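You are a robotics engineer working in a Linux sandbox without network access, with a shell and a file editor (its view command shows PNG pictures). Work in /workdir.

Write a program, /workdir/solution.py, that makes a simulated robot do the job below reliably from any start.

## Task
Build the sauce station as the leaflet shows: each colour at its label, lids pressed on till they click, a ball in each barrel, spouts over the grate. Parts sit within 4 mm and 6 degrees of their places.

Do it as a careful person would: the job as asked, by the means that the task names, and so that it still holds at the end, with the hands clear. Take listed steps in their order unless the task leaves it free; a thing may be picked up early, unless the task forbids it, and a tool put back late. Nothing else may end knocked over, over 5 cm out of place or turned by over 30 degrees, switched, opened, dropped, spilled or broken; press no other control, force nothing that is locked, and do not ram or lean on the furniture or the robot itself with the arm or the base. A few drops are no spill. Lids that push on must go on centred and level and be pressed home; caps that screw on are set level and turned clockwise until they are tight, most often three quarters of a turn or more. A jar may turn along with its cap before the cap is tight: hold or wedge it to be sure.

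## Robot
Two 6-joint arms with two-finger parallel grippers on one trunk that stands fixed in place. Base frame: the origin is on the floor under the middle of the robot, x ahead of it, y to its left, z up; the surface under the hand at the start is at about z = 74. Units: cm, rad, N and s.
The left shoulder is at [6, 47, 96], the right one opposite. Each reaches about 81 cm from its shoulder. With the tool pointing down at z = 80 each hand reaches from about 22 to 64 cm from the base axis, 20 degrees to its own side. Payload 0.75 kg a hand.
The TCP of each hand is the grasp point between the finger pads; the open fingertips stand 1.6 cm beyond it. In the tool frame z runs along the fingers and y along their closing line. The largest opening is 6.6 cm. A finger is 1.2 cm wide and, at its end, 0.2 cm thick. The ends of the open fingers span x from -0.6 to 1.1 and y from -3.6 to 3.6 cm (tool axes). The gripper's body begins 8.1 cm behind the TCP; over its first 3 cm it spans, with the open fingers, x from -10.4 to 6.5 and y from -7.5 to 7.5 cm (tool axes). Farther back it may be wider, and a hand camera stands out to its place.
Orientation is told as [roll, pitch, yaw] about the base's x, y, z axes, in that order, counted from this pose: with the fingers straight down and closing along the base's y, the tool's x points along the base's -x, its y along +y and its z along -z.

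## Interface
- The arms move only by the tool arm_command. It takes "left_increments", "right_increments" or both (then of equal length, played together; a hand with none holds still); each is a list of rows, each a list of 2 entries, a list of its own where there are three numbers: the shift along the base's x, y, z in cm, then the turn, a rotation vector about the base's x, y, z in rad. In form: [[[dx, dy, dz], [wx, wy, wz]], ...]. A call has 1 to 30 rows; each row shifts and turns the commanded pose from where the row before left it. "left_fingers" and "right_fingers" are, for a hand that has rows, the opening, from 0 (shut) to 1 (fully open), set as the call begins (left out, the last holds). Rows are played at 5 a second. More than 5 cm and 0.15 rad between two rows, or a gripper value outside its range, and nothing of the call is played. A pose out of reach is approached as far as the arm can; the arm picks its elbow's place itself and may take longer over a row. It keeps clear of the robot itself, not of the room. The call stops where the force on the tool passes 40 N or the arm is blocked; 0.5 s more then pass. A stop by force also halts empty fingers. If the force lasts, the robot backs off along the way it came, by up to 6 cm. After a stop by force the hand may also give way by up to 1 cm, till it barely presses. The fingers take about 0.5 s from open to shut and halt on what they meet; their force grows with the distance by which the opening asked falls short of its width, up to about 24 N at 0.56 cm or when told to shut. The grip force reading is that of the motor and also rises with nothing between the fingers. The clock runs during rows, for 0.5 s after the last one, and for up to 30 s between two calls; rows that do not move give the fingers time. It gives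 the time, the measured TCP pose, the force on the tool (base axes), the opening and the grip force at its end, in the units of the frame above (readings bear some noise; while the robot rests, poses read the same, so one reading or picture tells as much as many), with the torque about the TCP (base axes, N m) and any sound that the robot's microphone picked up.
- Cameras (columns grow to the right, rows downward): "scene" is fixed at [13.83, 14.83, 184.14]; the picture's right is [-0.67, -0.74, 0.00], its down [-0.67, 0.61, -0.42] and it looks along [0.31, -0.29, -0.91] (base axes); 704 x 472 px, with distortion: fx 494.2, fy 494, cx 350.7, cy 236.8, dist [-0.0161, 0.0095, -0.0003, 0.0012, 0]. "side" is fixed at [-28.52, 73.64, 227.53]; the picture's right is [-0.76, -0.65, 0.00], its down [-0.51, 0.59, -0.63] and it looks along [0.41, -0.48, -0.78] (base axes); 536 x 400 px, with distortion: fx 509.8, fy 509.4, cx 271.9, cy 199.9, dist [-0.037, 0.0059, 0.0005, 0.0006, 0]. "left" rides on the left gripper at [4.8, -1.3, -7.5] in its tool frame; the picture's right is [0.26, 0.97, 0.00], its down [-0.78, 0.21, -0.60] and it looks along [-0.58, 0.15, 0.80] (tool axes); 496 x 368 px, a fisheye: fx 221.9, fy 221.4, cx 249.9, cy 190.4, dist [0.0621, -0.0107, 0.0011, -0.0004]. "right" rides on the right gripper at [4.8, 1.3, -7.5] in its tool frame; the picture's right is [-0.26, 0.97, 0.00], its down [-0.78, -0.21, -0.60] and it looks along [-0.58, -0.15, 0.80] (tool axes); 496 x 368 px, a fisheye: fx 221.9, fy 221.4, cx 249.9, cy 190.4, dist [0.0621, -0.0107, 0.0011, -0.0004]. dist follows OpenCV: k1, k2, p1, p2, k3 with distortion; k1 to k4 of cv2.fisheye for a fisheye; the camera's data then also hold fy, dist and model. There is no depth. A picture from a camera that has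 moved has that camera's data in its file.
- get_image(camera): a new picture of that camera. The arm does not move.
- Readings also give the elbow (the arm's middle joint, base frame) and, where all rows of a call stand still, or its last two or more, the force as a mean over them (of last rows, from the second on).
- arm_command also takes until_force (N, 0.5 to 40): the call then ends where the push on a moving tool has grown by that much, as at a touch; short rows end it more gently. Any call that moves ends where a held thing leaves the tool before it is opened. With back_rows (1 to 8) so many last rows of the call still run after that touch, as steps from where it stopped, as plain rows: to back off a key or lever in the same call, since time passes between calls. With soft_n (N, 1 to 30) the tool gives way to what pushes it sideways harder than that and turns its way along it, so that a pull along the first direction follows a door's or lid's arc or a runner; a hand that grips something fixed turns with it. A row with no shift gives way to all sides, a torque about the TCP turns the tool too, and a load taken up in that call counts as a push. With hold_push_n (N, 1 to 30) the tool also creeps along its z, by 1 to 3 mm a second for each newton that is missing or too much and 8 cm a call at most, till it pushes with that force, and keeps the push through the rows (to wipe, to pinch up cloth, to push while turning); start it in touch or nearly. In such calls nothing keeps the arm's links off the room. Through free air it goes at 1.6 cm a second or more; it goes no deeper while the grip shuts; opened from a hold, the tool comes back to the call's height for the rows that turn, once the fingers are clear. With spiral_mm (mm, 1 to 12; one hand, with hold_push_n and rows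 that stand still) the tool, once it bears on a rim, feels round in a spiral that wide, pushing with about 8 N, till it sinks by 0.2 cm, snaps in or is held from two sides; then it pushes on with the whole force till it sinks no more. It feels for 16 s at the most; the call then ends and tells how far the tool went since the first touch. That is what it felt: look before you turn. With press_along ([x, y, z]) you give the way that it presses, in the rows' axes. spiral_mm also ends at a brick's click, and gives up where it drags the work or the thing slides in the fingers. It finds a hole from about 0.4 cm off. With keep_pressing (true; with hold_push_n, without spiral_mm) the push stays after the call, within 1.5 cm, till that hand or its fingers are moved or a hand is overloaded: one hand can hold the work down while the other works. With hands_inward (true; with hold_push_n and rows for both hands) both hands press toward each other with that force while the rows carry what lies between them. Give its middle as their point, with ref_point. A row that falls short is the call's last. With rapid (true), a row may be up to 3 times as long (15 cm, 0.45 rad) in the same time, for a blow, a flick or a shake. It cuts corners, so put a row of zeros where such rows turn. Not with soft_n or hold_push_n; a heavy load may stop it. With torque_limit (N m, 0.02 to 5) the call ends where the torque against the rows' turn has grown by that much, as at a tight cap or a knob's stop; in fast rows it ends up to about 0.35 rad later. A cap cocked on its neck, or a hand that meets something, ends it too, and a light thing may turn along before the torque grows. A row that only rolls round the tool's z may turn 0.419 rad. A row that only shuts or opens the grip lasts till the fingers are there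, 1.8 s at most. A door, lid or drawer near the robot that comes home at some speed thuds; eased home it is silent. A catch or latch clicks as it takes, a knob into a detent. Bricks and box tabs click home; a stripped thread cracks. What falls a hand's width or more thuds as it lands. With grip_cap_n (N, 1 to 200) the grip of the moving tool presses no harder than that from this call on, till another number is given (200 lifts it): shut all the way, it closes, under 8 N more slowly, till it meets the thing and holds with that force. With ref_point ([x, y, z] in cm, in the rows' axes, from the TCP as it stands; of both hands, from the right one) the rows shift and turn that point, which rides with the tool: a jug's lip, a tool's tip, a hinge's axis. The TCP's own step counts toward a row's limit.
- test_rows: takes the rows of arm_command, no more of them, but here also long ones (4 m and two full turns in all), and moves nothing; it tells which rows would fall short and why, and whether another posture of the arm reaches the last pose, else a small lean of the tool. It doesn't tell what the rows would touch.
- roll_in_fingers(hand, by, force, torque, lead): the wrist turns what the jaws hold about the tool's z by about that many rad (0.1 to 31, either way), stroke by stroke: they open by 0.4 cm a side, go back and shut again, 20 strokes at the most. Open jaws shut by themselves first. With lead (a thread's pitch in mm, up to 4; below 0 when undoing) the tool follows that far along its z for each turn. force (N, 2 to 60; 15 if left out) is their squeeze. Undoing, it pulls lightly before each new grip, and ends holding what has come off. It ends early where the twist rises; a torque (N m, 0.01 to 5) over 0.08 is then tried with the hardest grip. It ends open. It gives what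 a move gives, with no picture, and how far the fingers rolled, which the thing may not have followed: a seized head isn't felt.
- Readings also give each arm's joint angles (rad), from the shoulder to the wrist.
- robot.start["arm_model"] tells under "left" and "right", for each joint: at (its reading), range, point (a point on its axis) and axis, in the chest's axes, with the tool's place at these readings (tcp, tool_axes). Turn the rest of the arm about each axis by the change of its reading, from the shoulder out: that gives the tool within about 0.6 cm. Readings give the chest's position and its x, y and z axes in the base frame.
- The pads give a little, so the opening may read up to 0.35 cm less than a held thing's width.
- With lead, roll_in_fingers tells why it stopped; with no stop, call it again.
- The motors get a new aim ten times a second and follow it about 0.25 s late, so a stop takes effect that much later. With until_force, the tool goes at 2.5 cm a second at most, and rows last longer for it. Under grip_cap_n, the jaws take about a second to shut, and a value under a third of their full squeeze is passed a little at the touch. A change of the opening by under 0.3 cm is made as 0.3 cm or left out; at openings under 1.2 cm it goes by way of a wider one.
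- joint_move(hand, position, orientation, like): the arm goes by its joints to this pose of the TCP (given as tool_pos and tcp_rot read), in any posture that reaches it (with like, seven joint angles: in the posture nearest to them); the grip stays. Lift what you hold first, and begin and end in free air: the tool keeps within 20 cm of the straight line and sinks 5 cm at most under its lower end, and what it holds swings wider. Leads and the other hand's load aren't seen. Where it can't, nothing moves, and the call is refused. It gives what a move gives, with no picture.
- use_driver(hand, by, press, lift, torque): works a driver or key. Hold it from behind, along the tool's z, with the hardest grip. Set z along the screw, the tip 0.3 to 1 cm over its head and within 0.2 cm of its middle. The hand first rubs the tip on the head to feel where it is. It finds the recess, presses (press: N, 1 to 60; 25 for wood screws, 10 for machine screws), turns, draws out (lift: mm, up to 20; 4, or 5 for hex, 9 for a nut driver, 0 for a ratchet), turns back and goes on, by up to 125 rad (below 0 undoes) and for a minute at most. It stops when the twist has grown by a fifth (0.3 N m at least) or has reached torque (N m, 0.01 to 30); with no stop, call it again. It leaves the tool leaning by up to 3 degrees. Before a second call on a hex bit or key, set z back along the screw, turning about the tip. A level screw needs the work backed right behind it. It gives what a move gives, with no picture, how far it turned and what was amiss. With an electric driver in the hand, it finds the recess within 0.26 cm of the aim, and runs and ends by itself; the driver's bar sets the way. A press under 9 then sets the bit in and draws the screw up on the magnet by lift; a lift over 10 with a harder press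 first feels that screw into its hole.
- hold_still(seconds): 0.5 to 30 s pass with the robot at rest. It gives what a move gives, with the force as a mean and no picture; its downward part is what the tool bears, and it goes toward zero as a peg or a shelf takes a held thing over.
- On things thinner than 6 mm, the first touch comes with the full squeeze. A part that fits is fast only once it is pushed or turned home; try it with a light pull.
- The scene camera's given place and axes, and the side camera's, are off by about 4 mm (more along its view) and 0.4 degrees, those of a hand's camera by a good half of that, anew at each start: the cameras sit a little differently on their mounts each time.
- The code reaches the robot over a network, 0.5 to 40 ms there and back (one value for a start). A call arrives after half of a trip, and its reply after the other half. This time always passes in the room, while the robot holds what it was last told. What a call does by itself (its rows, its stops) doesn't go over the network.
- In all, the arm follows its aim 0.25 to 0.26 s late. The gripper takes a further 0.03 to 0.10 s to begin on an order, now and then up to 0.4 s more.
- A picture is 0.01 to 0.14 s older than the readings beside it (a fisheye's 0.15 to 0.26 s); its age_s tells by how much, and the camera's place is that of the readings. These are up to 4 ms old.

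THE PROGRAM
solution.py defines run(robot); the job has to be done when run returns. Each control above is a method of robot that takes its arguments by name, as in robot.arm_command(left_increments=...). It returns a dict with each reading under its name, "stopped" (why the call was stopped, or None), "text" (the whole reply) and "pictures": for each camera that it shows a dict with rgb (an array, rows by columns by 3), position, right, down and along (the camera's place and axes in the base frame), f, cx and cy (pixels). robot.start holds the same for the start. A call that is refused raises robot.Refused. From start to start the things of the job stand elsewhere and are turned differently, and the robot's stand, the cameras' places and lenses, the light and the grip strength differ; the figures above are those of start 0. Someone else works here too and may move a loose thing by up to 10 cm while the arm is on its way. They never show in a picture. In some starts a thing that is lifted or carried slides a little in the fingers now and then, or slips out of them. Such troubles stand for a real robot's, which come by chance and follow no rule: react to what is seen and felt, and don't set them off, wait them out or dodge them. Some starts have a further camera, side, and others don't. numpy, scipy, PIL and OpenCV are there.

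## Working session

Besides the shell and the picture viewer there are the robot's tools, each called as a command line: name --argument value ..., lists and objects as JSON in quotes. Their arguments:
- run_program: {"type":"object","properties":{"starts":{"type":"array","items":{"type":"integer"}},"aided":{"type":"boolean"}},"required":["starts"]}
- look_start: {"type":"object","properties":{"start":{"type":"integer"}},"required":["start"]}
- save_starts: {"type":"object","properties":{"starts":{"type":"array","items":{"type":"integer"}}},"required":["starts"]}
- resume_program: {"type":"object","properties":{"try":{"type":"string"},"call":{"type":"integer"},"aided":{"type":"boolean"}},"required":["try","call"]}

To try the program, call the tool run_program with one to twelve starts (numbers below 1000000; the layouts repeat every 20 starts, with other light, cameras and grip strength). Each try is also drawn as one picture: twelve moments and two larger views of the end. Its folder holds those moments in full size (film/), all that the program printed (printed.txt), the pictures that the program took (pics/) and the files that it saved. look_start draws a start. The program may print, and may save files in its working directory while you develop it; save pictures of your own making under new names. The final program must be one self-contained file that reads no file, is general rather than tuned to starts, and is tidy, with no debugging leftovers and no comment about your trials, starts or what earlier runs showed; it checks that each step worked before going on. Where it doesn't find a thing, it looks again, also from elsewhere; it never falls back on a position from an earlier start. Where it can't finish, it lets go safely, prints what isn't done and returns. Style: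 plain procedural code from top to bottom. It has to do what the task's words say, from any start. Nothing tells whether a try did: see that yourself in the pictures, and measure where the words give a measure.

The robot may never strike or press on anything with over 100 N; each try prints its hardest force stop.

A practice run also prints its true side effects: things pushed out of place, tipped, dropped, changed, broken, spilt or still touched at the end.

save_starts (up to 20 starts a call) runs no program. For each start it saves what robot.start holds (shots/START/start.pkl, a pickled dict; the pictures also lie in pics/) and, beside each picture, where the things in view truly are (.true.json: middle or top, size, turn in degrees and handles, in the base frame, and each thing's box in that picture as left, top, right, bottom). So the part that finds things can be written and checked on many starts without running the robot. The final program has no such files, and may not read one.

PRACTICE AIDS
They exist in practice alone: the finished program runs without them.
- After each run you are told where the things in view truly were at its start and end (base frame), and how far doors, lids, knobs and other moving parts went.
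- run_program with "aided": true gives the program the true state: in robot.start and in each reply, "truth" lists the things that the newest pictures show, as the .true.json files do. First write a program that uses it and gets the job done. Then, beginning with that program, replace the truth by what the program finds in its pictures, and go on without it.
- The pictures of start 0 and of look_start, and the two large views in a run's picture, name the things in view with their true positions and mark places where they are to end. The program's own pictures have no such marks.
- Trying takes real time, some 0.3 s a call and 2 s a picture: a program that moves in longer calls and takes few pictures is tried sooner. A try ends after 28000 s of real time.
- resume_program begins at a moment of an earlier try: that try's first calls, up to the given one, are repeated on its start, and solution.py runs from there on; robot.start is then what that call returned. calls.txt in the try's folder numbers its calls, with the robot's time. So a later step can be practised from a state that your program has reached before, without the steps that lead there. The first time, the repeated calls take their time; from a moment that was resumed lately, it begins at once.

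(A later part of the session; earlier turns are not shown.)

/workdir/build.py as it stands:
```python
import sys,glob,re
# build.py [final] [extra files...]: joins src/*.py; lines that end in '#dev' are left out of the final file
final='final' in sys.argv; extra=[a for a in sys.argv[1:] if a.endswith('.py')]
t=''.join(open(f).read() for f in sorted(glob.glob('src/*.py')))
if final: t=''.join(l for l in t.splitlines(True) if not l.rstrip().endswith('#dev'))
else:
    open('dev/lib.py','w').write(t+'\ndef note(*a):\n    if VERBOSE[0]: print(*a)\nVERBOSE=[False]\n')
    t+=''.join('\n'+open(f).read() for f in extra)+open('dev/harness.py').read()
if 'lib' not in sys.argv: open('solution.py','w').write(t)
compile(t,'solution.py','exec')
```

```bash
cd /workdir && cat src/i_job.py
```

```text
# ---------------------------------------------------------------- building

STEPS = (("grate", "right"), ("jar", "left"), ("lid", "left"), ("barrel", "right"),
         ("ball", "left"), ("spring", "right"), ("plunger", "right"))
# What a part goes into, the height of that thing's mouth, and how far the part's foot sinks below it.
SEATS = {"grate": ("station", APRON_TOP, APRON_TOP - RECESS_FLOOR), "jar": ("station", BLOCK_TOP, BLOCK_TOP - HOLE_FLOOR),
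         "lid": ("jar", JAR_TOP, LID_RIM), "barrel": ("lid", LID_TOP, FLANGE_LOW), "ball": ("barrel", BARREL_TOP, -0.15),
         "spring": ("barrel", BARREL_TOP, BARREL_TOP - FLANGE_HIGH),
         "plunger": ("barrel", BARREL_TOP, BARREL_TOP - FLANGE_HIGH - SPRING_TOP + HEAD_LOW)}
GRATE_ROLL, PRESS_WIDTH, PRESS_TIP = 0.28, 3.9, np.array([0.75, 0, FINGERTIP])
BUILT, TAKEN_FROM = {}, {}
EMPTY_TEST = True  #dev


def seat(kind, hole):
    """The thing that a part goes into, and the middle of its mouth in that thing's frame."""
    base, height, _ = SEATS[kind]
    if base != "station":
        return BUILT[base, hole], np.array([0, 0, height])
    return base, np.array([(hole - 1) * HOLE_PITCH, HOLE_Y if kind == "jar" else (RECESS_FRONT + RECESS_BACK) / 2, height])


def over_seat(kind, hole, gap, turn=0.0):
    """A part's pose with its foot so far above the mouth; the grate is rolled away from the block."""
    base, mouth = seat(kind, hole)
    frame = flat_pose(*(apply(where(base), mouth) + (0, 0, gap)), yaw_of(where("station")))
    if kind == "grate":
        frame = frame @ pose((0, -GRATE_Y, 0.2), spin(0, GRATE_ROLL)) @ pose((0, GRATE_Y, 0))
    return frame @ flat_pose(0, 0, 0, turn)


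def hover_gap(kind):
    return 4.2 if kind == "plunger" else 2.0


def offset(name, hole, gap):
    """How far a part's foot is from where it should be at this height over the mouth."""
    return where(name)[:3, 3] - over_seat(NODES[name]["kind"], hole, gap)[:3, 3]


def tool_for(name, frame):
    return frame @ inverse(NODES[name]["pose"])


def holds(hand, name):
    """Whether the fingers stand as they do round this part; on a ball's seat ring they stand a little wider."""
    kind = NODES[name]["kind"]
    return -0.6 < ARMS[hand]["width"] - GRIPS[kind][2] < (-0.05 if kind == "ball" else 0.4)


def set_loose(name, frame):
    put(name, "table", inverse(where("table")) @ frame, STANDING[NODES[name]["kind"]])


def let_fall(name):
    """Notes that a part is loose again, probably under where it last was."""
    frame = where(name)
    set_loose(name, flat_pose(*frame[:2, 3], ground(frame[None, :3, 3])[0], yaw_of(frame)))


def seek(robot, hand, name):
    """Looks for a loose part from several sides, and over the whole table where that fails."""
    least_match = LEAST_MATCH[NODES[name]["kind"]]
    for eye, down, distance, aside in ((hand, 1.1, 24, 0), (hand, 0.8, 28, 0.7), (OTHER[hand], 0.8, 28, 0), (hand, 0.9, 24, -0.7)) * 2:
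        place = apply(where(name), middle_of(NODES[name]["kind"]))
        view = show(robot, eye, place[None], down, distance, bearing(eye, place) + aside)
        if view:
            review(view)
            if NODES[name]["sure"] or search(view, name, place, 16, least_match + 0.1):
                return
        if eye != hand:
            search(overview(robot), name, where("station")[:3, 3], 45, least_match)
            NODES[name]["sure"] = False
    raise Mishap(f"the {NODES[name]['kind']} cannot be found")


def choose_grip(usual, name, hole):
    """The hand for a part, and that hand's pose in the part's frame."""
    kind = NODES[name]["kind"]
    for hand in (usual, OTHER[usual]):
        hold, cost = plan_grip(hand, name, over_seat(kind, hole, -SEATS[kind][2]), SEATS[kind][2] + hover_gap(kind))
        note("plan", name, hand, cost, np.degrees(np.pi - lean_of(hold)))  #dev
        if np.isfinite(cost):
            return hand, hold
    NODES[name]["sure"] = False
    raise Mishap(f"the {kind} is out of reach")


def reach_for(robot, hand, name, hold):
    """Brings the open fingers over a part and checks it there; gives the tool's pose for the grip."""
    kind, planned = NODES[name]["kind"], where(name)
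    above = apply(planned, SHAPES[kind]["edges"][:, :3])[:, 2].max() - apply(planned @ hold, (0, 0, GRIPS[kind][1]))[2] + 2.2
    ready = raised(hand, posture(hand, planned @ hold), above + 3)
    if clearances(hand, [ready, raised(hand, ready, 6)])[OTHER[hand]].min() < 3:
        travel(robot, OTHER[hand], home(OTHER[hand]))
    travel(robot, hand, ready, FULL_WIDTH)
    sync(robot, hand)
    for last in (False, True):
        view = look(robot, hand)
        review(view)
        if kind == "grate" and not last and search(view, name, where(name)[:3, 3], 4, LEAST_MATCH[kind]):
            observe(view)
        note("before", name, match(view, name))  #dev
        NODES[name]["sure"], frame = shows(view, name), where(name)
        if kind not in ("grate", "plunger"):
            frame = frame @ flat_pose(0, 0, 0, -yaw_of(inverse(planned) @ frame))
        expect(NODES[name]["sure"] and np.linalg.norm((frame - planned)[:3, 3]) < 2 and np.linalg.norm(turn_between(planned, frame)) < 0.2,
               f"the {kind} is not where it was")
        if not last:
            glide(robot, hand, shifted(frame @ hold, (0, 0, above)), width=opening(kind, 1.2))
    settle(robot, hand, shifted(frame @ hold, (0, 0, above)), (0, 0, 0), 0.2, 0.6)
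    return frame @ hold


def close_on(robot, hand, name, goal):
    """Lowers the fingers round a part and shuts them; higher up again where they meet a ball's seat ring."""
    kind = NODES[name]["kind"]
    glide(robot, hand, goal, 0.9, opening(kind, 0.8))
    note("down", (where(hand) - goal)[:3, 3])  #dev
    expect(np.linalg.norm((where(hand) - goal)[:3, 3]) < 1.1, f"the fingers do not get round the {kind}")
    for lift in (0, 0.15, 0.3):
        settle(robot, hand, shifted(goal, (0, 0, lift)), (0, 0, 0), 0.12, 0.09 if kind == "ball" else 0.22)
        note("at grip", (inverse(goal) @ where(hand))[:3, 3])  #dev
        expect(np.linalg.norm((where(hand) - goal)[:3, 3]) < 0.55, f"the fingers do not get round the {kind}")
        play(robot, hand, [], 0, rest=6)
        note("grip", kind, ARMS[hand]["width"])  #dev
        if holds(hand, name) or kind != "ball" or ARMS[hand]["width"] < BALL_R:
            break
        play(robot, hand, [], opening(kind, 0.6), rest=4)
    NODES[name]["sure"] = False
    expect(holds(hand, name), f"the fingers missed the {kind}")


def fetch(robot, usual, name, hole, colour):
    """Takes a part from where it is and lifts it clear."""
    kind = NODES[name]["kind"]
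    hand, hold = choose_grip(usual, name, hole)
    goal = reach_for(robot, hand, name, hold)
    expect(colour is None or by_colour(kind)[colour] == name, f"the {kind} has another colour")
    close_on(robot, hand, name, goal)
    TAKEN_FROM[name], held = where(name), inverse(where(hand)) @ where(name)
    put(name, hand, shifted(held, (0, -apply(held, (0, 0, GRIPS[kind][0]))[1], 0)), spread(0.15, 0.12, 0, 0))
    swing(name, 1.5)
    rise(robot, hand, max(6, way_out(name)))
    unsettle("jar tray" if kind in ("jar", "lid", "ball") else "pump tray", 0.2)
    view = look(robot, hand)
    note("lifted", name, match(view, name), ARMS[hand]["width"])  #dev
    expect(holds(hand, name), f"the {kind} slipped out")


def way_out(name):
    """How far a held part has to rise to be clear of any seat that it may be in."""
    kind = NODES[name]["kind"]
    feet = np.array([over_seat(kind, hole, 0)[:3, 3] for hole in range(3) if SEATS[kind][0] == "station" or (SEATS[kind][0], hole) in BUILT])
    near = feet[np.linalg.norm((feet - where(name)[:3, 3])[:, :2], axis=1) < 3]
    return near[0, 2] + hover_gap(kind) - where(name)[2, 3] if len(near) else 0


def let_go(robot, hand, name):
    play(robot, hand, [], opening(NODES[name]["kind"], 0.4), rest=4)
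    set_loose(name, where(name))


def put_back(robot, hand, name):
    """Sets a held part down where it was taken from."""
    goal = tool_for(name, TAKEN_FROM[name])
    travel(robot, hand, raised(hand, posture(hand, goal), 6))
    look(robot, hand)
    settle(robot, hand, shifted(tool_for(name, TAKEN_FROM[name]), (0, 0, 4)), NODES[name]["pose"][:3, 3], 0.08, 0.5)
    glide(robot, hand, tool_for(name, TAKEN_FROM[name]), 0.5, free=False)
    let_go(robot, hand, name)
    rise(robot, hand, 6)


def line_up(robot, hand, name, hole, turn):
    """Brings a held part to just over its seat, under the eyes of both hands."""
    kind = NODES[name]["kind"]
    loosen(name, spread(0.08, 0.08, 0, 0))
    swing(name, 2)
    for attempt in range(7):
        views = [look(robot, camera) for camera in HANDS]
        miss, lean = offset(name, hole, 0.5), turn_between(where(name), over_seat(kind, hole, 0, turn))
        note("align", miss, np.degrees(lean), [match(view, name) for view in views], [match(view, "station") for view in views])  #dev
        expect(holds(hand, name), f"the {kind} slipped out")
        expect(any(shows(view, "station") for view in views), "the station is not where it was")
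        if kind != "ball" and not any(shows(view, name) for view in views):
            unsettle(name, 2)
        elif attempt and np.hypot(*miss[:2]) < 0.07 + 0.02 * attempt and abs(miss[2]) < 0.45 and np.hypot(*lean[:2]) < 0.04:
            return
        else:
            if np.hypot(*miss[:2]) > 0.5 and miss[2] > 0.5:
                glide(robot, hand, tool_for(name, over_seat(kind, hole, 0.5 + miss[2], turn)), 0.8)
            settle(robot, hand, tool_for(name, over_seat(kind, hole, 0.5, turn)), NODES[name]["pose"][:3, 3], 0.06)
    raise Mishap(f"the {kind} cannot be lined up")


def lower(robot, hand, name, hole, turn):
    """Lowers a part into its seat in stages, and checks at each that it has not caught."""
    kind = NODES[name]["kind"]
    sink = SEATS[kind][2]
    for depth, step in [(1.2, 0.4), (sink, 0.8)] if sink > 2 else [(sink, 0.3)]:
        beyond = 0.25 if depth == sink and kind != "ball" else 0
        glide(robot, hand, tool_for(name, over_seat(kind, hole, -depth - beyond, turn)), step, free=False)
        loosen(name, spread(0.03, 0.2, 0, 0))
        swing(name, 0.5)
        view = look(robot, OTHER[hand])
        miss = offset(name, hole, -depth)
        note("lowered", depth, miss, np.degrees(lean_of(where(name))), match(view, name))  #dev
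        expect(holds(hand, name), f"the {kind} slipped out")
        expect(miss[2] < (0.45 if depth == sink else 0.8) and np.hypot(*miss[:2]) < (0.9 if sink > 1 else 0.45),
               f"the {kind} does not go in")


def inspect(robot, name):
    """Whether a part is seen in or at its seat; looks from other sides and more widely before it says no."""
    top = apply(where(name), [(0, 0, SHAPES[NODES[name]["kind"]]["edges"][:, 2].max())])
    for aside in (None, 0.6, -0.6, 0):
        for eye in HANDS:
            view = look(robot, eye) if aside is None else show(robot, eye, top, 0.8, 20, bearing(eye, top[0]) + aside)
            if view and NODES[name]["kind"] == "plunger" and turn_to_fit(view, name):
                observe(view)
            note("inspect", name, eye, view and match(view, name))  #dev
            NODES[name]["sure"] |= bool(view and shows(view, name))
        if NODES[name]["sure"]:
            return True
        if aside:
            unsettle(name, 1.5)
    return False


def sits_right(name, hole):
    """Whether a part is believed to be in its seat, level and turned the right way."""
    kind, frame = NODES[name]["kind"], where(name)
    base, mouth = seat(kind, hole)
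    miss, yaw = frame[:3, 3] - apply(where(base), mouth - (0, 0, SEATS[kind][2])), wrap(yaw_of(frame) - yaw_of(where("station")))
    note("placed", name, miss, np.degrees(lean_of(frame)), np.degrees(yaw))  #dev
    return (np.hypot(*miss[:2]) < 0.4 and abs(miss[2]) < (0.45 if kind == "lid" else 0.35)
            and lean_of(frame) < 0.09 and (kind != "plunger" or abs(yaw) < 0.065))


def unseat(name):
    """Notes that a part has to be taken up again from where it is."""
    set_loose(name, where(name))
    NODES[name]["sure"] = True


def turn_ball(hand, name, hole):
    """A ball has no axis, so the hand may hold it over its seat at any tilt."""
    grips = [grip_on("ball", tilt, azimuth) for tilt in TILTS for azimuth in AROUND]
    costs = posture_costs(hand, [over_seat("ball", hole, 0.15) @ grip for grip in grips], opening("ball", 0.4), (0, 1.5, 3))
    turn = grips[(costs + 2 * np.repeat(TILTS, len(AROUND)) ** 2).argmin()][:3, :3].T
    put(name, hand, pose(apply(NODES[name]["pose"], (0, 0, BALL_R)) - BALL_R * turn[:, 2], turn), spread(0.05, 0.05, 0, 0))


def place(robot, hand, name, hole):
    """Carries a held part to its seat, lines it up, lowers it, lets go and checks it."""
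    kind = NODES[name]["kind"]
    sink, top = SEATS[kind][2], hover_gap(kind)
    if kind == "ball":
        turn_ball(hand, name, hole)
    turns = [0.0] if kind == "plunger" else [0.0, np.pi] if kind == "grate" else AROUND
    costs = posture_costs(hand, [tool_for(name, over_seat(kind, hole, -sink, turn)) for turn in turns], opening(kind, 0.4), (0, 2.5, sink + top))
    note("place", name, hole, costs.min())  #dev
    expect(np.isfinite(costs.min()), f"the {kind}'s seat is out of reach")
    turn = turns[costs.argmin()]
    postures = [posture(hand, tool_for(name, over_seat(kind, hole, gap, turn))) for gap in (0.5, top, -sink)]
    sights = apply(over_seat(kind, hole, 0.5), np.r_[ring(GRIPS[kind][2] / 2, 0, 10)[:, :3], ring(0.8, 1.5, 6)[:, :3]])
    show(robot, OTHER[hand], sights, 0.55, 17, None, postures + [raised(hand, postures[2], 6)])
    travel(robot, hand, posture(hand, tool_for(name, over_seat(kind, hole, top, turn))))
    line_up(robot, hand, name, hole, turn)
    HEARD.clear()
    lower(robot, hand, name, hole, turn)
    let_go(robot, hand, name)
    base, mouth = seat(kind, hole)
    put(name, base, flat_pose(*(mouth - (0, 0, sink)), yaw_of(inverse(where(base)) @ where(name))),
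        spread(0.12, 0.15, 1, 4 * (kind in YAW_STEPS)))
    unsettle("station", 0.1)
    rise(robot, hand, 4)
    rise(robot, hand, 2, FULL_WIDTH)
    confirm(robot, name, hole)


def confirm(robot, name, hole):
    """Counts a part as built in if it is seen to sit right, and as loose if not."""
    kind = NODES[name]["kind"]
    BUILT.pop((kind, hole), None)
    if not (ball_inside(robot, name, hole) if kind == "ball" else inspect(robot, name)):
        let_fall(name)
        raise Mishap(f"the {kind} is not in its seat")
    if kind != "ball" and not sits_right(name, hole):
        unseat(name)
        raise Mishap(f"the {kind} does not sit right")
    BUILT[kind, hole] = name


def dark_floor(view, barrel):
    """Whether the bottom of a barrel is darker than its wall, as it is with a ball; its bare floor is lighter."""
    rings = np.array([ring(r, BALL_SEAT, 24)[:, :3] for r in (0.3, 0.45, 0.6, 1.15, 1.3)])
    grey = sample(view["image"], project(view, apply(relative(view, barrel)[0], rings))).mean(2)
    note("bore", match(view, barrel), (np.percentile(grey[:3], 20) ** 2 - 2048) / (np.median(grey[3:]) ** 2 - 2048), " ".join(HEARD))  #dev
    return np.percentile(grey[:3], 20) < np.median(grey[3:])


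def ball_inside(robot, name, hole):
    """Looks straight down a barrel, and counts this ball as built in if one lies there."""
    barrel = BUILT["barrel", hole]
    for hand in HANDS:
        travel(robot, OTHER[hand], home(OTHER[hand]))
        joints = overhead(hand, apply(where(barrel), (0, 0, BARREL_TOP)))
        if joints is not None:
            travel(robot, hand, joints, FULL_WIDTH)
            view = look(robot, hand)
            if shows(view, barrel) and dark_floor(view, barrel):
                put(name, barrel, flat_pose(0, 0, BALL_SEAT - BALL_R), np.zeros(6))
                NODES[name]["lost"], BUILT["ball", hole] = True, name
                return True
    return False


def press_lid(robot, hand, name):
    """Presses on a lid with both fingertips, harder and harder, until it clicks."""
    arm, top = ARMS[hand], apply(where(name), (0, 0, LID_TOP))
    turns = [tool_turn(bearing(hand, top) + aside, tilt) for aside in (0, -0.3, 0.3) for tilt in TILTS[2:]]
    costs = posture_costs(hand, [pose(top + (0, 0, 0.3) - turn @ PRESS_TIP, turn) for turn in turns], PRESS_WIDTH, (0, 2.5, 4))
    costs += [2 * (np.pi - lean_of(turn)) ** 2 for turn in turns]
    expect(np.isfinite(costs.min()), "the lid is out of reach")
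    turn = turns[costs.argmin()]
    travel(robot, hand, posture(hand, pose(top + (0, 0, 2.5) - turn @ PRESS_TIP, turn)), PRESS_WIDTH)
    expect(any([shows(look(robot, camera), name) for camera in HANDS]), "the lid is not where it was")
    top = apply(where(name), (0, 0, LID_TOP))
    settle(robot, hand, pose(top + (0, 0, 0.5) - turn @ PRESS_TIP, turn), PRESS_TIP, 0.12)
    touch = posture(hand, pose(top - turn @ PRESS_TIP, turn))
    torque = joint_torques(hand, touch, top, (0, 0, -1))
    rest = touch - expected_lag(hand, touch, np.sign(torque))
    for force in (3, 9, 15, 21, 27):
        play(robot, hand, np.linspace(arm["aim"], rest + force * torque / STIFFNESS, 5)[1:])
        slide = apply(where(hand), PRESS_TIP) - top
        note("press", force, slide, arm["force"], " ".join(HEARD))  #dev
        if "snap" in HEARD and force > 12 or np.linalg.norm(slide) > 1.0:
            break
    play(robot, hand, np.linspace(arm["aim"], rest, 6)[1:])
    unsettle("station", 0.2)
    rise(robot, hand, 4)
    expect("snap" in HEARD, "the lid does not click")


def recover(robot):
    """Takes the hands clear after a mishap, and notes what they have lost."""
    for hand in HANDS:
        for name in carried(hand):
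            if not holds(hand, name):
                let_fall(name)
        if not carried(hand) and ARMS[hand]["width"] < FULL_WIDTH - 0.3:
            play(robot, hand, [], min(ARMS[hand]["width"] + 1.0, FULL_WIDTH), rest=3)
        rise(robot, hand, max([3] + [way_out(name) for name in carried(hand)]))
    for name in FURNITURE:
        unsettle(name, 0.3)


def in_hand():
    return carried("left") + carried("right")


def part_for(hand, kind, hole, colour):
    """The part for a seat: the one that is in it or in a hand, else the one of this colour or the handiest."""
    if (kind, hole) in BUILT or in_hand():
        return BUILT.get((kind, hole)) or in_hand()[0]
    if colour:
        expect(is_loose(by_colour(kind)[colour]), f"there is no {colour} {kind} left")
        return by_colour(kind)[colour]
    loose = [name for name in things() if NODES[name]["kind"] == kind and is_loose(name)]
    return min(loose, key=lambda name: 20 * (not NODES[name]["sure"]) - 40 * (way_out(name) > 0 and np.hypot(*offset(name, hole, 0)[:2]) < 3)
               + min(plan_grip(hand, name, over_seat(kind, hole, 0), 3)[1], 30))


def assemble(robot, usual, kind, hole, colour):
    """Puts one part into its seat; after a mishap it goes on from what it then sees, and after three with a new grip."""
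    name, trouble, failures_in_hand = None, None, 0
    for _ in range(12):
        try:
            if trouble:
                recover(robot)
                failures_in_hand = failures_in_hand + 1 if in_hand() else 0
                if "station" in str(trouble):
                    find_station(robot, OTHER[usual])
                if failures_in_hand >= 3:
                    put_back(robot, NODES[in_hand()[0]]["parent"], in_hand()[0])
                if kind == "ball" and name in TAKEN_FROM and not in_hand() and ball_inside(robot, name, hole):
                    return
            name = part_for(usual, kind, hole, colour)
            if is_loose(name):
                if not NODES[name]["sure"]:
                    seek(robot, usual, name)
                fetch(robot, usual, name, hole, colour)
            if (kind, hole) not in BUILT:
                place(robot, NODES[name]["parent"], name, hole)
            if kind == "lid":
                press_lid(robot, usual, name)
            return
        except Mishap as mishap:
            note("MISHAP", name, mishap)  #dev
            print("mishap", _Proxy.calls, name, str(mishap)[:90].replace("stopped in ", "").split(";")[0])  #dev
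            trouble = mishap
    raise trouble


def find_furniture(robot):
    """Finds the jar tray on the left, the pump tray on the right and the station between them."""
    areas = {"jar tray": (38, 22, TABLE_Z), "pump tray": (45, -34, TABLE_Z), "station": (48, -4, TABLE_Z)}
    for name, centre in areas.items():
        put(name, "table", flat_pose(*centre[:2]), STANDING[name], name)
        NODES[name]["lost"] = True
    view = photograph(robot, "scene")
    for name, centre in areas.items():
        search(view, name, np.array(centre), 25, 0.3)
    if things():
        observe(view)
    for name, hand, down in product(areas, HANDS, (1.1, 0.8)):
        joints = viewpoint(hand, np.array([areas[name]]), down, 44) if NODES[name]["lost"] else None
        if joints is not None:
            travel(robot, hand, joints)
            search(photograph(robot, hand), name, np.array(areas[name]), 30, LEAST_MATCH[name])
            travel(robot, hand, home(hand))
    for name in areas:
        expect(name in things(), f"the {name} cannot be found")


def survey(robot):
    """Finds the trays, the station and the parts."""
    for hand in HANDS:
        sync(robot, hand)
        follow(robot, hand, swing_path(ARMS[hand]["joints"], home(hand)), FULL_WIDTH)
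    find_furniture(robot)
    lay_out_kit()
    for hand, tray, middle in (("left", "jar tray", (0, 10, 3)), ("right", "pump tray", (3, 3, 5))):
        target = apply(where(tray), [middle])
        for down, aside in ((1.1, 0), (0.8, 0.5 if hand == "left" else -0.5)):
            view = show(robot, hand, target, down, 32, bearing(hand, target[0]) + aside)
            if view:
                review(view)
        travel(robot, hand, home(hand))


def read_labels(robot):
    """The colour that each hole's label asks for."""
    for hand, aside in product(("right", "left"), (0, 0.5, -0.5)):
        if all(f"label {hole}" in HUES for hole in range(3)):
            break
        show(robot, hand, apply(where("station"), [(x, BLOCK_FRONT - 0.2, 5) for x in (-9, 0, 9)]), 0.6, 26,
             yaw_of(where("station")) + np.pi / 2 + aside)
    expect(sum(f"label {hole}" in HUES for hole in range(3)) >= 2, "the labels cannot be read")
    return {int(label[-1]): colour for colour, label in by_colour("label").items()}


def holes_for(kind, hand):
    """The holes in the order in which a hand does them, the farthest first."""
    if kind == "grate":
        return [1]
    return sorted(range(3), key=lambda hole: -np.linalg.norm(over_seat("jar", hole, 0)[:3, 3] - SHOULDER[hand]))


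def check_spouts(robot, labels):
    """Looks at the plungers once more, as a hand at one may have brushed another, and sets right any that has turned."""
    for hole in holes_for("plunger", "right"):
        name = BUILT["plunger", hole]
        travel(robot, "left", home("left"))
        loosen(name, spread(0.02, 0.05, 0.2, 3))
        NODES[name]["sure"] = False
        show(robot, "right", apply(where(name), [(0, y, SPOUT_Z) for y in (0, -3, -6)]), 1.0, 20)
        try:
            confirm(robot, name, hole)
        except Mishap as mishap:
            print("mishap", _Proxy.calls, name, mishap)  #dev
            assemble(robot, "right", "plunger", hole, labels[hole])


def withdraw(robot):
    """Sets down whatever is still held and takes both hands clear."""
    for name in in_hand():
        with suppress(Mishap):
            put_back(robot, NODES[name]["parent"], name)
    for hand in HANDS * 2:
        with suppress(Mishap):
            travel(robot, hand, home(hand), None if carried(hand) else FULL_WIDTH)


def run(robot):
    begin(robot.start)
    BUILT.clear()
    TAKEN_FROM.clear()
    to_do = [kind for kind, _ in STEPS]
    try:
        survey(robot)
        bring_station_near(robot)
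        labels = read_labels(robot)
        note(labels)  #dev
        for kind, hand in STEPS:
            for hole in holes_for(kind, hand) if kind == "ball" and EMPTY_TEST else ():  #dev
                note("empty?", ball_inside(robot, "ball 0", hole))  #dev
            for hole in holes_for(kind, hand):
                assemble(robot, hand, kind, hole, labels[hole] if kind in ("jar", "lid", "plunger") else None)
            if kind == "plunger":
                check_spouts(robot, labels)
            to_do.remove(kind)
        print("The sauce station is built.")
    except (Mishap, robot.Refused) as trouble:
        print(f"Stopped because {trouble}. Steps not done: {', '.join(to_do)}.")
    withdraw(robot)
```

```bash
cd /workdir && python build.py && cat dev/harness.py
```

```text
# ================================================================ development only
import pickle as _pickle, time as _time, traceback as _tb, copy as _copy
LOG = []
_T0 = _time.time()
_main = run
_out = []
def _state():
    return _copy.deepcopy(dict(NODES=NODES, ARMS=ARMS, FILTER={"cov": FILTER["cov"].astype(np.float32)}, BUILT=BUILT, TAKEN_FROM=TAKEN_FROM, HUES={k: [np.median(v, 0)] for k, v in HUES.items()}))
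def _resume(robot, folder, call):
    """State as it was before the picture `call`; resume with that call's number."""
    st = [e for e in _pickle.load(open(f"/workdir/runs/{folder}/log.pkl", "rb"))["log"] if e["call"] == call][0]["state"]
    for k, v in st.items(): globals()[k].clear(); globals()[k].update(v)
    FILTER["cov"] = FILTER["cov"].astype(float); _Proxy.calls = call
def note(*a):
    s = " ".join(np.array2string(np.asarray(x), precision=2, suppress_small=True, max_line_width=200) if isinstance(x, (np.ndarray, np.floating, float)) else str([None if y is None else round(float(y), 2) for y in x]) if isinstance(x, list) else str(x) for x in a)
    _out.append(f"[{_Proxy.calls}] {s}")
class _Proxy:
    calls = 0
    def __init__(self, robot): self._r = robot; self.start = robot.start; self.Refused = robot.Refused
    def __getattr__(self, name):
        f = getattr(self._r, name)
        def g(**kw):
            st = _state() if name == "get_image" else {h: _copy.deepcopy(ARMS[h]) for h in ARMS}
            r = f(**kw); _Proxy.calls += 1
            keep = {k: v for k, v in r.items() if k != "pictures"}
            if name == "get_image": keep["pictures"] = {c: {k: v for k, v in p.items() if k != "rgb"} for c, p in r["pictures"].items()}
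            LOG.append(dict(call=_Proxy.calls, name=name, args=kw, reply=keep, state=st))
            if r.get("stopped"): note("STOPPED", r["stopped"])
            return r
        return g
def run(robot):
    np.set_printoptions(precision=2, suppress=True, linewidth=200)
    try:
        _main(_Proxy(robot))
    except Exception:
        _out.append(_tb.format_exc()); print(_tb.format_exc()[-600:])
    _pickle.dump(dict(log=LOG, start={k: v for k, v in robot.start.items() if k != "pictures"}, end=_state()), open("log.pkl", "wb"))
    open("notes.txt", "w").write("\n".join(_out) + "\n")
    print("calls", _Proxy.calls, "real", round(_time.time() - _T0), "cpu", round(_time.process_time()))
```

run_program --starts '[165,170,142,147,153,159]' --aided true

```text
start 165: the program ran to its end; ended at 1301 s after 764 calls; force stops 0; side effects: none; picture: runs/018_start165/film.png
truly, at the start (base frame, cm): sauce station middle [57.2, -2.6, 77.3], turned -90.0 degrees; brown sauce jar middle [66.8, 18.2, 79.4], turned -89.0 degrees; pump barrel middle [55.1, -21.5, 80.4], turned -88.0 degrees; valve ball middle [47.5, 33.6, 75.2], turned -89.0 degrees; pump spring middle [47.6, -22.2, 76.6], turned -88.0 degrees; brown plunger middle [66.0, -34.4, 79.1], turned -88.0 degrees; yellow sauce jar middle [66.5, 35.6, 79.4], turned -89.0 degrees; pump barrel middle [55.2, -28.1, 80.4], turned -88.0 degrees; valve ball middle [47.6, 26.6, 75.2], turned -89.0 degrees; pump spring middle [47.7, -28.6, 76.6], turned -88.0 degrees; yellow plunger middle [65.7, -21.2, 79.1], turned -88.0 degrees; red sauce jar middle [66.6, 26.9, 79.4], turned -89.0 degrees; pump barrel middle [55.4, -34.7, 80.4], turned -88.0 degrees; valve ball middle [47.8, 19.6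, 75.2], turned -89.0 degrees; pump spring middle [47.9, -35.0, 76.6], turned -88.0 degrees; red plunger middle [65.9, -27.8, 79.1], turned -88.0 degrees
truly, at the end (base frame, cm): sauce station middle [46.5, -3.2, 77.3], turned -87.0 degrees; brown sauce jar middle [49.3, 5.6, 80.2], turned -119.0 degrees; pump barrel middle [49.8, -3.0, 82.4], turned -75.0 degrees; pump spring middle [49.5, 5.7, 88.9], turned -108.0 degrees; brown plunger middle [46.4, 5.4, 88.4], turned -85.0 degrees; yellow sauce jar middle [49.8, -3.1, 80.2], turned -128.0 degrees; pump barrel middle [50.2, -11.6, 82.5], turned -75.0 degrees; pump spring middle [49.8, -3.0, 88.9], turned -104.0 degrees; yellow plunger middle [46.8, -3.2, 88.4], turned -86.0 degrees; red sauce jar middle [50.3, -11.5, 80.2], turned -147.0 degrees; pump barrel middle [49.4, 5.6, 82.4], turned -77.0 degrees; pump spring middle [50.2, -11.6, 89.0], turned -71.0 degrees; red plunger middle [47.2, -11.7, 88.5], turned -87.0 degrees; drip grate middle [42.0, -3.4, 76.1], turned 94.0 degrees; brown pump lid middle [49.3, 5.6, 85.4], turned 62.0 degrees; yellow pump lid middle [49.8, -3.1, 85.4], turned 104.0 degrees
The sauce station is built.
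calls 764 real 1078 cpu 130

start 170: the program ran to its end; ended at 1835 s after 898 calls; force stops 0; side effects: none; picture: runs/018_start170/film.png
truly, at the start (base frame, cm): sauce station middle [43.7, -4.5, 77.3], turned -86.0 degrees; brown sauce jar middle [48.8, 17.5, 79.4], turned -90.0 degrees; pump barrel middle [37.1, -25.5, 80.4], turned -84.0 degrees; valve ball middle [29.8, 33.2, 75.2], turned -90.0 degrees; pump spring middle [29.7, -26.8, 76.6], turned -84.0 degrees; brown plunger middle [49.1, -37.4, 79.1], turned -84.0 degrees; yellow sauce jar middle [48.8, 34.9, 79.4], turned -90.0 degrees; pump barrel middle [37.8, -32.0, 80.4], turned -84.0 degrees; valve ball middle [29.8, 26.2, 75.2], turned -90.0 degrees; pump spring middle [30.4, -33.2, 76.6], turned -84.0 degrees; yellow plunger middle [47.6, -24.3, 79.1], turned -84.0 degrees; red sauce jar middle [48.8, 26.2, 79.4], turned -90.0 degrees; pump barrel middle [38.5, -38.6, 80.4], turned -84.0 degrees; valve ball middle [29.8, 19.2, 75.2], turned -90.0 degrees; pump spring middle [31.1, -39.5, 76.6], turned -84.0 degrees; red plunger middle [48.4, -30.9, 79.1], turned -84.0 degrees
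truly, at the end (base frame, cm): sauce station middle [40.5, -2.8, 77.3], turned -44.0 degrees; brown sauce jar middle [36.5, 5.4, 80.2], turned -113.0 degrees; pump barrel middle [36.5, 5.4, 82.4], turned -83.0 degrees; valve ball middle [29.8, 33.2, 75.2], turned -90.0 degrees; pump spring middle [36.6, 5.3, 88.9], turned -118.0 degrees; brown plunger middle [51.4, -36.6, 75.3], turned -144.0 degrees; yellow sauce jar middle [42.7, -0.5, 80.2], turned -125.0 degrees; pump barrel middle [42.7, -0.6, 82.4], turned -51.0 degrees; valve ball middle [42.8, -0.6, 78.4], turned -105.0 degrees; pump spring middle [42.8, -0.7, 88.9], turned -108.0 degrees; yellow plunger middle [47.2, -23.7, 79.0], turned -85.0 degrees; red sauce jar middle [48.9, -6.4, 80.2], turned -75.0 degrees; pump barrel middle [48.9, -6.5, 82.4], turned -57.0 degrees; valve ball middle [36.5, 5.4, 78.4], turned -100.0 degrees; pump spring middle [49.0, -6.6, 88.9], turned 1.0 degrees; red plunger middle [48.0, -30.3, 79.0], turned -85.0 degrees
mishap 256 lid 2 the lid does not go in
mishap 656 spring 2 the spring does not go in
mishap 702 plunger 2 the plunger's seat is out of reach
mishap 704 plunger 2 the plunger's seat is out of reach
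mishap 706 plunger 2 the plunger's seat is out of reach
mishap 734 plunger 2 the plunger cannot be found
mishap 754 plunger 2 the plunger cannot be found
mishap 774 plunger 2 the plunger cannot be found
mishap 794 plunger 2 the plunger cannot be found
mishap 814 plunger 2 the plunger cannot be found
mishap 834 plunger 2 the plunger cannot be found
mishap 854 plunger 2 the plunger cannot be found
mishap 874 plunger 2 the plunger cannot be found
mishap 894 plunger 2 the plunger cannot be found
Stopped because the plunger cannot be found. Steps not done: plunger.
calls 898 real 1440 cpu 270

start 142: the program ran to its end; ended at 1529 s after 857 calls; force stops 0; side effects: none; picture: runs/018_start142/film.png
truly, at the start (base frame, cm): sauce station middle [54.0, -8.5, 77.3], turned -150.0 degrees; brown sauce jar middle [58.8, 12.5, 79.4], turned -90.0 degrees; pump barrel middle [49.0, -27.3, 80.4], turned -92.0 degrees; valve ball middle [39.8, 28.2, 75.2], turned -90.0 degrees; pump spring middle [41.5, -27.5, 76.6], turned -92.0 degrees; brown plunger middle [59.2, -40.8, 79.1], turned -92.0 degrees; yellow sauce jar middle [58.8, 29.9, 79.4], turned -90.0 degrees; pump barrel middle [48.8, -33.9, 80.4], turned -92.0 degrees; valve ball middle [39.8, 21.2, 75.2], turned -90.0 degrees; pump spring middle [41.3, -33.9, 76.6], turned -92.0 degrees; yellow plunger middle [59.6, -27.7, 79.1], turned -92.0 degrees; red sauce jar middle [58.8, 21.2, 79.4], turned -90.0 degrees; pump barrel middle [48.5, -40.5, 80.4], turned -92.0 degrees; valve ball middle [39.8, 14.2, 75.2], turned -90.0 degrees; pump spring middle [41.1, -40.3, 76.6], turned -92.0 degrees; red plunger middle [59.4, -34.2, 79.1], turned -92.0 degrees
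truly, at the end (base frame, cm): sauce station middle [41.5, -7.3, 77.3], turned -90.0 degrees; brown sauce jar middle [44.8, 1.3, 80.2], turned -112.0 degrees; pump barrel middle [44.7, -16.0, 82.5], turned -80.0 degrees; valve ball middle [39.9, 30.8, 75.2], turned -92.0 degrees; pump spring middle [44.8, 1.3, 88.9], turned -114.0 degrees; brown plunger middle [41.7, 1.2, 88.4], turned -89.0 degrees; yellow sauce jar middle [44.7, -7.4, 80.2], turned -151.0 degrees; pump barrel middle [44.8, 1.2, 82.4], turned -29.0 degrees; valve ball middle [44.8, 1.2, 78.4], turned -126.0 degrees; pump spring middle [44.7, -7.4, 88.9], turned -65.0 degrees; yellow plunger middle [41.8, -7.3, 88.4], turned -90.0 degrees; red sauce jar middle [44.7, -15.9, 80.2], turned -150.0 degrees; pump barrel middle [44.8, -7.4, 82.4], turned -51.0 degrees; valve ball middle [44.8, -7.4, 78.4], turned -98.0 degrees; pump spring middle [44.7, -16.0, 89.0], turned -68.0 degrees; red plunger middle [41.6, -16.0, 88.5], turned -90.0 degrees
The sauce station is built.
calls 857 real 1211 cpu 141

start 147: the program ran to its end; ended at 1520 s after 832 calls; force stops 0; side effects: none; picture: runs/018_start147/film.png
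truly, at the start (base frame, cm): sauce station middle [50.2, -3.7, 77.3], turned 139.0 degrees; brown sauce jar middle [53.8, 17.5, 79.4], turned -90.0 degrees; pump barrel middle [46.1, -24.9, 80.4], turned -90.0 degrees; valve ball middle [34.8, 33.2, 75.2], turned -90.0 degrees; pump spring middle [38.6, -25.4, 76.6], turned -90.0 degrees; brown plunger middle [56.8, -38.0, 79.1], turned -90.0 degrees; yellow sauce jar middle [53.8, 34.9, 79.4], turned -90.0 degrees; pump barrel middle [46.1, -31.5, 80.4], turned -90.0 degrees; valve ball middle [34.8, 26.2, 75.2], turned -90.0 degrees; pump spring middle [38.6, -31.8, 76.6], turned -90.0 degrees; yellow plunger middle [56.7, -24.8, 79.1], turned -90.0 degrees; red sauce jar middle [53.8, 26.2, 79.4], turned -90.0 degrees; pump barrel middle [46.1, -38.1, 80.4], turned -90.0 degrees; valve ball middle [34.8, 19.2, 75.2], turned -90.0 degrees; pump spring middle [38.6, -38.2, 76.6], turned -90.0 degrees; red plunger middle [56.8, -31.4, 79.1], turned -90.0 degrees
truly, at the end (base frame, cm): sauce station middle [39.2, -2.3, 77.3], turned -89.0 degrees; brown sauce jar middle [42.2, 6.3, 80.2], turned -108.0 degrees; pump barrel middle [42.5, -2.3, 82.4], turned -69.0 degrees; pump spring middle [42.2, 6.4, 88.9], turned -115.0 degrees; brown plunger middle [39.1, 6.2, 88.4], turned -87.0 degrees; yellow sauce jar middle [42.4, -2.2, 80.2], turned -130.0 degrees; pump barrel middle [42.2, 6.3, 82.4], turned -17.0 degrees; pump spring middle [42.5, -2.4, 88.9], turned -81.0 degrees; yellow plunger middle [39.5, -2.4, 88.4], turned -89.0 degrees; red sauce jar middle [42.5, -10.7, 80.2], turned -78.0 degrees; pump barrel middle [42.6, -10.8, 82.4], turned -59.0 degrees; pump spring middle [42.7, -10.8, 88.9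], turned -64.0 degrees; red plunger middle [39.6, -10.8, 88.4], turned -89.0 degrees; drip grate middle [34.5, -2.5, 76.1], turned 91.0 degrees; brown pump lid middle [42.2, 6.3, 85.4], turned -116.0 degrees; yellow pump lid middle [42.4, -2.2, 85.4], turned 90.0 degrees
mishap 335 lid 1 the lid is not where it was
The sauce station is built.
calls 832 real 1208 cpu 138

start 153: the program ran to its end; ended at 1566 s after 844 calls; force stops 0; side effects: none; picture: runs/018_start153/film.png
truly, at the start (base frame, cm): sauce station middle [42.3, -17.1, 77.3], turned 167.0 degrees; brown sauce jar middle [50.5, 6.8, 79.4], turned -90.0 degrees; pump barrel middle [35.4, -36.2, 80.4], turned -86.0 degrees; valve ball middle [31.4, 22.4, 75.2], turned -90.0 degrees; pump spring middle [27.9, -37.3, 76.6], turned -86.0 degrees; brown plunger middle [47.0, -48.6, 79.1], turned -86.0 degrees; yellow sauce jar middle [50.4, 24.2, 79.4], turned -90.0 degrees; pump barrel middle [35.9, -42.8, 80.4], turned -86.0 degrees; valve ball middle [31.5, 15.4, 75.2], turned -90.0 degrees; pump spring middle [28.4, -43.7, 76.6], turned -86.0 degrees; yellow plunger middle [46.0, -35.4, 79.1], turned -86.0 degrees; red sauce jar middle [50.5, 15.5, 79.4], turned -90.0 degrees; pump barrel middle [36.4, -49.4, 80.4], turned -86.0 degrees; valve ball middle [31.5, 8.4, 75.2], turned -90.0 degrees; pump spring middle [28.9, -50.1, 76.6], turned -86.0 degrees; red plunger middle [46.5, -42.0, 79.1], turned -86.0 degrees
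truly, at the end (base frame, cm): sauce station middle [41.1, -7.7, 77.3], turned 2.0 degrees; brown sauce jar middle [32.4, -4.8, 80.2], turned -108.0 degrees; pump barrel middle [41.1, -4.5, 82.5], turned -57.0 degrees; valve ball middle [31.4, 22.5, 75.2], turned -90.0 degrees; pump spring middle [49.6, -4.4, 88.9], turned -6.0 degrees; brown plunger middle [32.6, -7.7, 88.4], turned 3.0 degrees; yellow sauce jar middle [41.1, -4.6, 80.2], turned -117.0 degrees; pump barrel middle [32.4, -4.7, 82.4], turned -29.0 degrees; valve ball middle [49.5, -4.3, 78.4], turned -91.0 degrees; pump spring middle [32.3, -4.7, 88.9], turned -32.0 degrees; yellow plunger middle [41.2, -7.5, 88.5], turned 1.0 degrees; red sauce jar middle [49.6, -4.3, 80.2], turned -67.0 degrees; pump barrel middle [49.6, -4.3, 82.4], turned -8.0 degrees; pump spring middle [41.1, -4.5, 89.0], turned -39.0 degrees; red plunger middle [49.6, -7.3, 88.4], turned 0.0 degrees; drip grate middle [41.2, -12.3, 76.1], turned 2.0 degrees
mishap 493 barrel 1 the barrel is not where it was
The sauce station is built.
calls 844 real 1223 cpu 128

start 159: the program ran to its end; ended at 1464 s after 790 calls; force stops 0; side effects: none; picture: runs/018_start159/film.png
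truly, at the start (base frame, cm): sauce station middle [55.5, -3.9, 77.3], turned -44.0 degrees; brown sauce jar middle [58.8, 17.5, 79.4], turned -90.0 degrees; pump barrel middle [47.7, -25.0, 80.4], turned -87.0 degrees; valve ball middle [39.8, 33.2, 75.2], turned -90.0 degrees; pump spring middle [40.2, -25.9, 76.6], turned -87.0 degrees; brown plunger middle [59.0, -37.6, 79.1], turned -87.0 degrees; yellow sauce jar middle [58.8, 34.9, 79.4], turned -90.0 degrees; pump barrel middle [48.0, -31.6, 80.4], turned -87.0 degrees; valve ball middle [39.8, 26.2, 75.2], turned -90.0 degrees; pump spring middle [40.6, -32.3, 76.6], turned -87.0 degrees; yellow plunger middle [58.3, -24.4, 79.1], turned -87.0 degrees; red sauce jar middle [58.8, 26.2, 79.4], turned -90.0 degrees; pump barrel middle [48.4, -38.2, 80.4], turned -87.0 degrees; valve ball middle [39.8, 19.2, 75.2], turned -90.0 degrees; pump spring middle [40.9, -38.7, 76.6], turned -87.0 degrees; red plunger middle [58.6, -31.0, 79.1], turned -87.0 degrees
truly, at the end (base frame, cm): sauce station middle [46.9, -5.5, 77.3], turned -2.0 degrees; brown sauce jar middle [38.5, -1.9, 80.2], turned -114.0 degrees; pump barrel middle [47.1, -2.3, 82.4], turned -73.0 degrees; valve ball middle [47.1, -2.3, 78.4], turned -122.0 degrees; pump spring middle [55.9, -2.7, 88.9], turned -124.0 degrees; brown plunger middle [38.6, -4.9, 88.4], turned -2.0 degrees; yellow sauce jar middle [47.1, -2.3, 80.2], turned -153.0 degrees; pump barrel middle [38.6, -1.9, 82.4], turned -52.0 degrees; valve ball middle [55.9, -2.7, 78.4], turned -111.0 degrees; pump spring middle [47.1, -2.3, 88.9], turned -118.0 degrees; yellow plunger middle [47.0, -5.2, 88.4], turned -3.0 degrees; red sauce jar middle [55.7, -2.7, 80.2],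 turned -64.0 degrees; pump barrel middle [55.8, -2.7, 82.4], turned -94.0 degrees; valve ball middle [38.6, -1.9, 78.4], turned -98.0 degrees; pump spring middle [38.7, -1.8, 88.9], turned -44.0 degrees; red plunger middle [55.7, -5.8, 88.4], turned -3.0 degrees
mishap 210 lid 0 the lid is not where it was
mishap 273 lid 2 a pose is out of reach
mishap 275 lid 2 the lid's seat is out of reach
mishap 277 lid 2 the lid's seat is out of reach
mishap 531 ball 2 the ball is not where it was
The sauce station is built.
calls 790 real 1177 cpu 132
```

```bash
cd /workdir && for s in 165 170 142 147 153 159; do echo "== $s"; grep -E "bore|empty" runs/018_start$s/notes.txt | cut -c1-70 | paste -sd' ' | fold -w 220; done; cat dev/n.sh; dev/n.sh 170 640 740 | cut -c1-170
```

```text
== 165
[423] bore 0.58 1.9  [423] empty? False [428] bore 0.55 3.06  [433] bore 0.54 2.55  [433] empty? False [438] bore 0.56 3.18  [443] bore 0.65 2.5  [443] empty? False [482] bore 0.57 0.79 thud [512] bore 0.54 0.78 thud [54
4] bore 0.56 0.77 
== 170
[455] bore 0.71 2.76  [460] bore 0.6 0.94  [460] empty? True [465] bore 0.58 1.55  [470] bore 0.59 1.15  [470] empty? False [475] bore 0.65 1.52  [480] bore 0.6 1.79  [480] empty? False [517] bore 0.57 0.51 thud [555] bo
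re 0.64 0.47 thud
== 142
[514] bore 0.55 0.88  [514] empty? True [519] bore 0.54 1.75  [524] bore 0.54 2.26  [524] empty? False [529] bore 0.59 1.97  [534] bore 0.59 1.62  [534] empty? False [575] bore 0.52 0.69 thud [621] bore 0.57 0.66 thud
== 147
[480] bore 0.59 3.45  [485] bore 0.56 1.49  [485] empty? False [490] bore 0.58 1.73  [495] bore 0.54 1.43  [495] empty? False [500] bore 0.56 2.68  [505] bore 0.57 2.06  [505] empty? False [544] bore 0.62 0.87  [576] bor
e 0.56 0.64 thud [607] bore 0.54 0.63 thud
== 153
[534] bore 0.56 1.61  [539] bore 0.58 2.16  [539] empty? False [544] bore 0.55 1.79  [549] bore 0.56 2.67  [549] empty? False [554] bore 0.58 2.64  [559] bore 0.59 0.87  [559] empty? True [594] bore 0.58 0.67 thud [630] 
bore 0.57 0.65 thud
== 159
[472] bore 0.63 2.65  [477] bore 0.56 1.47  [477] empty? False [482] bore 0.53 2.4  [487] bore 0.51 1.71  [487] empty? False [492] bore 0.53 1.5  [497] bore 0.56 1.79  [497] empty? False [525] bore 0.64 0.76 thud [564] b
ore 0.51 0.73 thud [594] bore 0.54 0.67 
#!/bin/bash
# n.sh START from to [regex]: notes between two calls
d=$(ls -d /workdir/runs/*_start$1 | tail -1)
awk -v a=$2 -v b=$3 -F'[][]' '/^\[/{c=$2+0} c>=a&&c<=b' $d/notes.txt | grep -E "${4:-.}" | sed -E 's/([0-9]\.[0-9]{2})[0-9]+/\1/g; s/ +/ /g; s/\[ /[/g' | cut -c1-150 | tr '\n' ';' | sed 's/;\[/ [/g'; echo
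[640] align [0.11 -0.23 2.1 ] [-0.23 -3.31 0.47] [0.35, 0.34] [0.59, None] [647] align [-0.04 -0.08 -0.34] [0.36 -0.11 -1.22] [0.33, 0.33] [0.57, None] [653] astray left 
```

```bash
cd /workdir && cat tmp/t24.py; cat dev/see.py
```

```text
from see import *
import re
ims=[]; rows=[]
for d in sorted(glob.glob('/workdir/runs/'+sys.argv[1]+'*')):
    calls=[(int(m[1]),m[2]) for m in re.finditer(r'\[(\d+)\] (bore|empty) ',open(d+'/notes.txt').read())]
    if not calls: continue
    L=loadrun(d)
    for c,tag in calls:
        e=atcall(L,c); setstate(e['state']); v=picture(L,e); observe(v)
        name=min((f'barrel {i}' for i in range(3)),key=lambda n:np.linalg.norm((where(n)-where(v['camera']))[:2,3])); f=relative(v,name)[0]
        g=np.dstack(np.meshgrid(*[np.linspace(-2,2,61)]*2)); P=np.dstack([g,np.full((61,61),2.0)])
        im=sample(v['rgb'].astype(np.float32),project(v,apply(f,P)),cv2.INTER_CUBIC); rows.append((os.path.basename(d),c,tag,im,inverse(f)[:3,3]))
pickle.dump(rows,open(f'tmp/bore{sys.argv[1]}.pkl','wb'))
for r in rows:
    im=r[3][...,::-1]; im=np.clip(im*110/np.median(im[15:46,15:46]),0,255).astype(np.uint8); ims.append(cv2.resize(im,(90,90),interpolation=cv2.INTER_CUBIC))
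sheet(ims,12)
from tools import *
# see.py RUN cols size item...   item = call[:thing[:half cm[:z]]][+]   (+ draws the fitted edges)
def atcall(L,c):
    return [e for e in L['log'] if e['name']=='get_image' and e['call']>=c][0]
def tile(L,item,size):
    over=item.endswith('+'); p=item.rstrip('+').split(':'); e=atcall(L,int(p[0])); setstate(e['state']); v=picture(L,e)
    if over: v['report']=observe(v)
    own=NODES[v['camera']]['parent']; c=np.array([v['cx'],v['cy']]); h=184
    if len(p)>1:
        n=p[1].replace('_',' '); pt=apply(where(n),(0,0,float(p[3])) if len(p)>3 else middle_of(NODES[n]['kind'])); loc=apply(inverse(where(v['camera'])),pt)
        c=project(v,loc); h=v['f']*(float(p[2]) if len(p)>2 else 6)/np.linalg.norm(loc)
    s=size/2/h; M=np.array([[s,0,size/2-s*c[0]],[0,s,size/2-s*c[1]]])
    im=cv2.warpAffine((255*(v['rgb'][...,::-1]/255.)**.75).astype(np.uint8),M,(size,size),flags=cv2.INTER_CUBIC)
    if over:
        for n,ed in visible_edges(v,things()).items():
            px,nr,w,_=edge_rows(v,relative(v,n)[0],*ed[:2]); off,wo=edge_offsets(v,px,nr,.7)
            for u,o,k in zip(px@M[:,:2].T+M[:,2],off,wo): cv2.circle(im,tuple(np.round(u*16).astype(int).tolist()),16,(0,255,0) if k>.1 and abs(o)<1.1 else (255,0,255),-1,cv2.LINE_AA,4)
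    im=(im[::-1,::-1] if own else im).copy(); cv2.putText(im,f"{e['call']} {v['camera'][:1]}",(4,16),0,.55,(0,255,255),1); return im
if __name__=='__main__':
    Ls={}; run_=sys.argv[1]; ims=[]
    for it in sys.argv[4:]:
        if it[0]=='@': run_=it[1:]; continue
        if run_ not in Ls: Ls[run_]=loadrun(run_)
        ims.append(tile(Ls[run_],it,int(sys.argv[3])))
    sheet(ims,int(sys.argv[2]))
```

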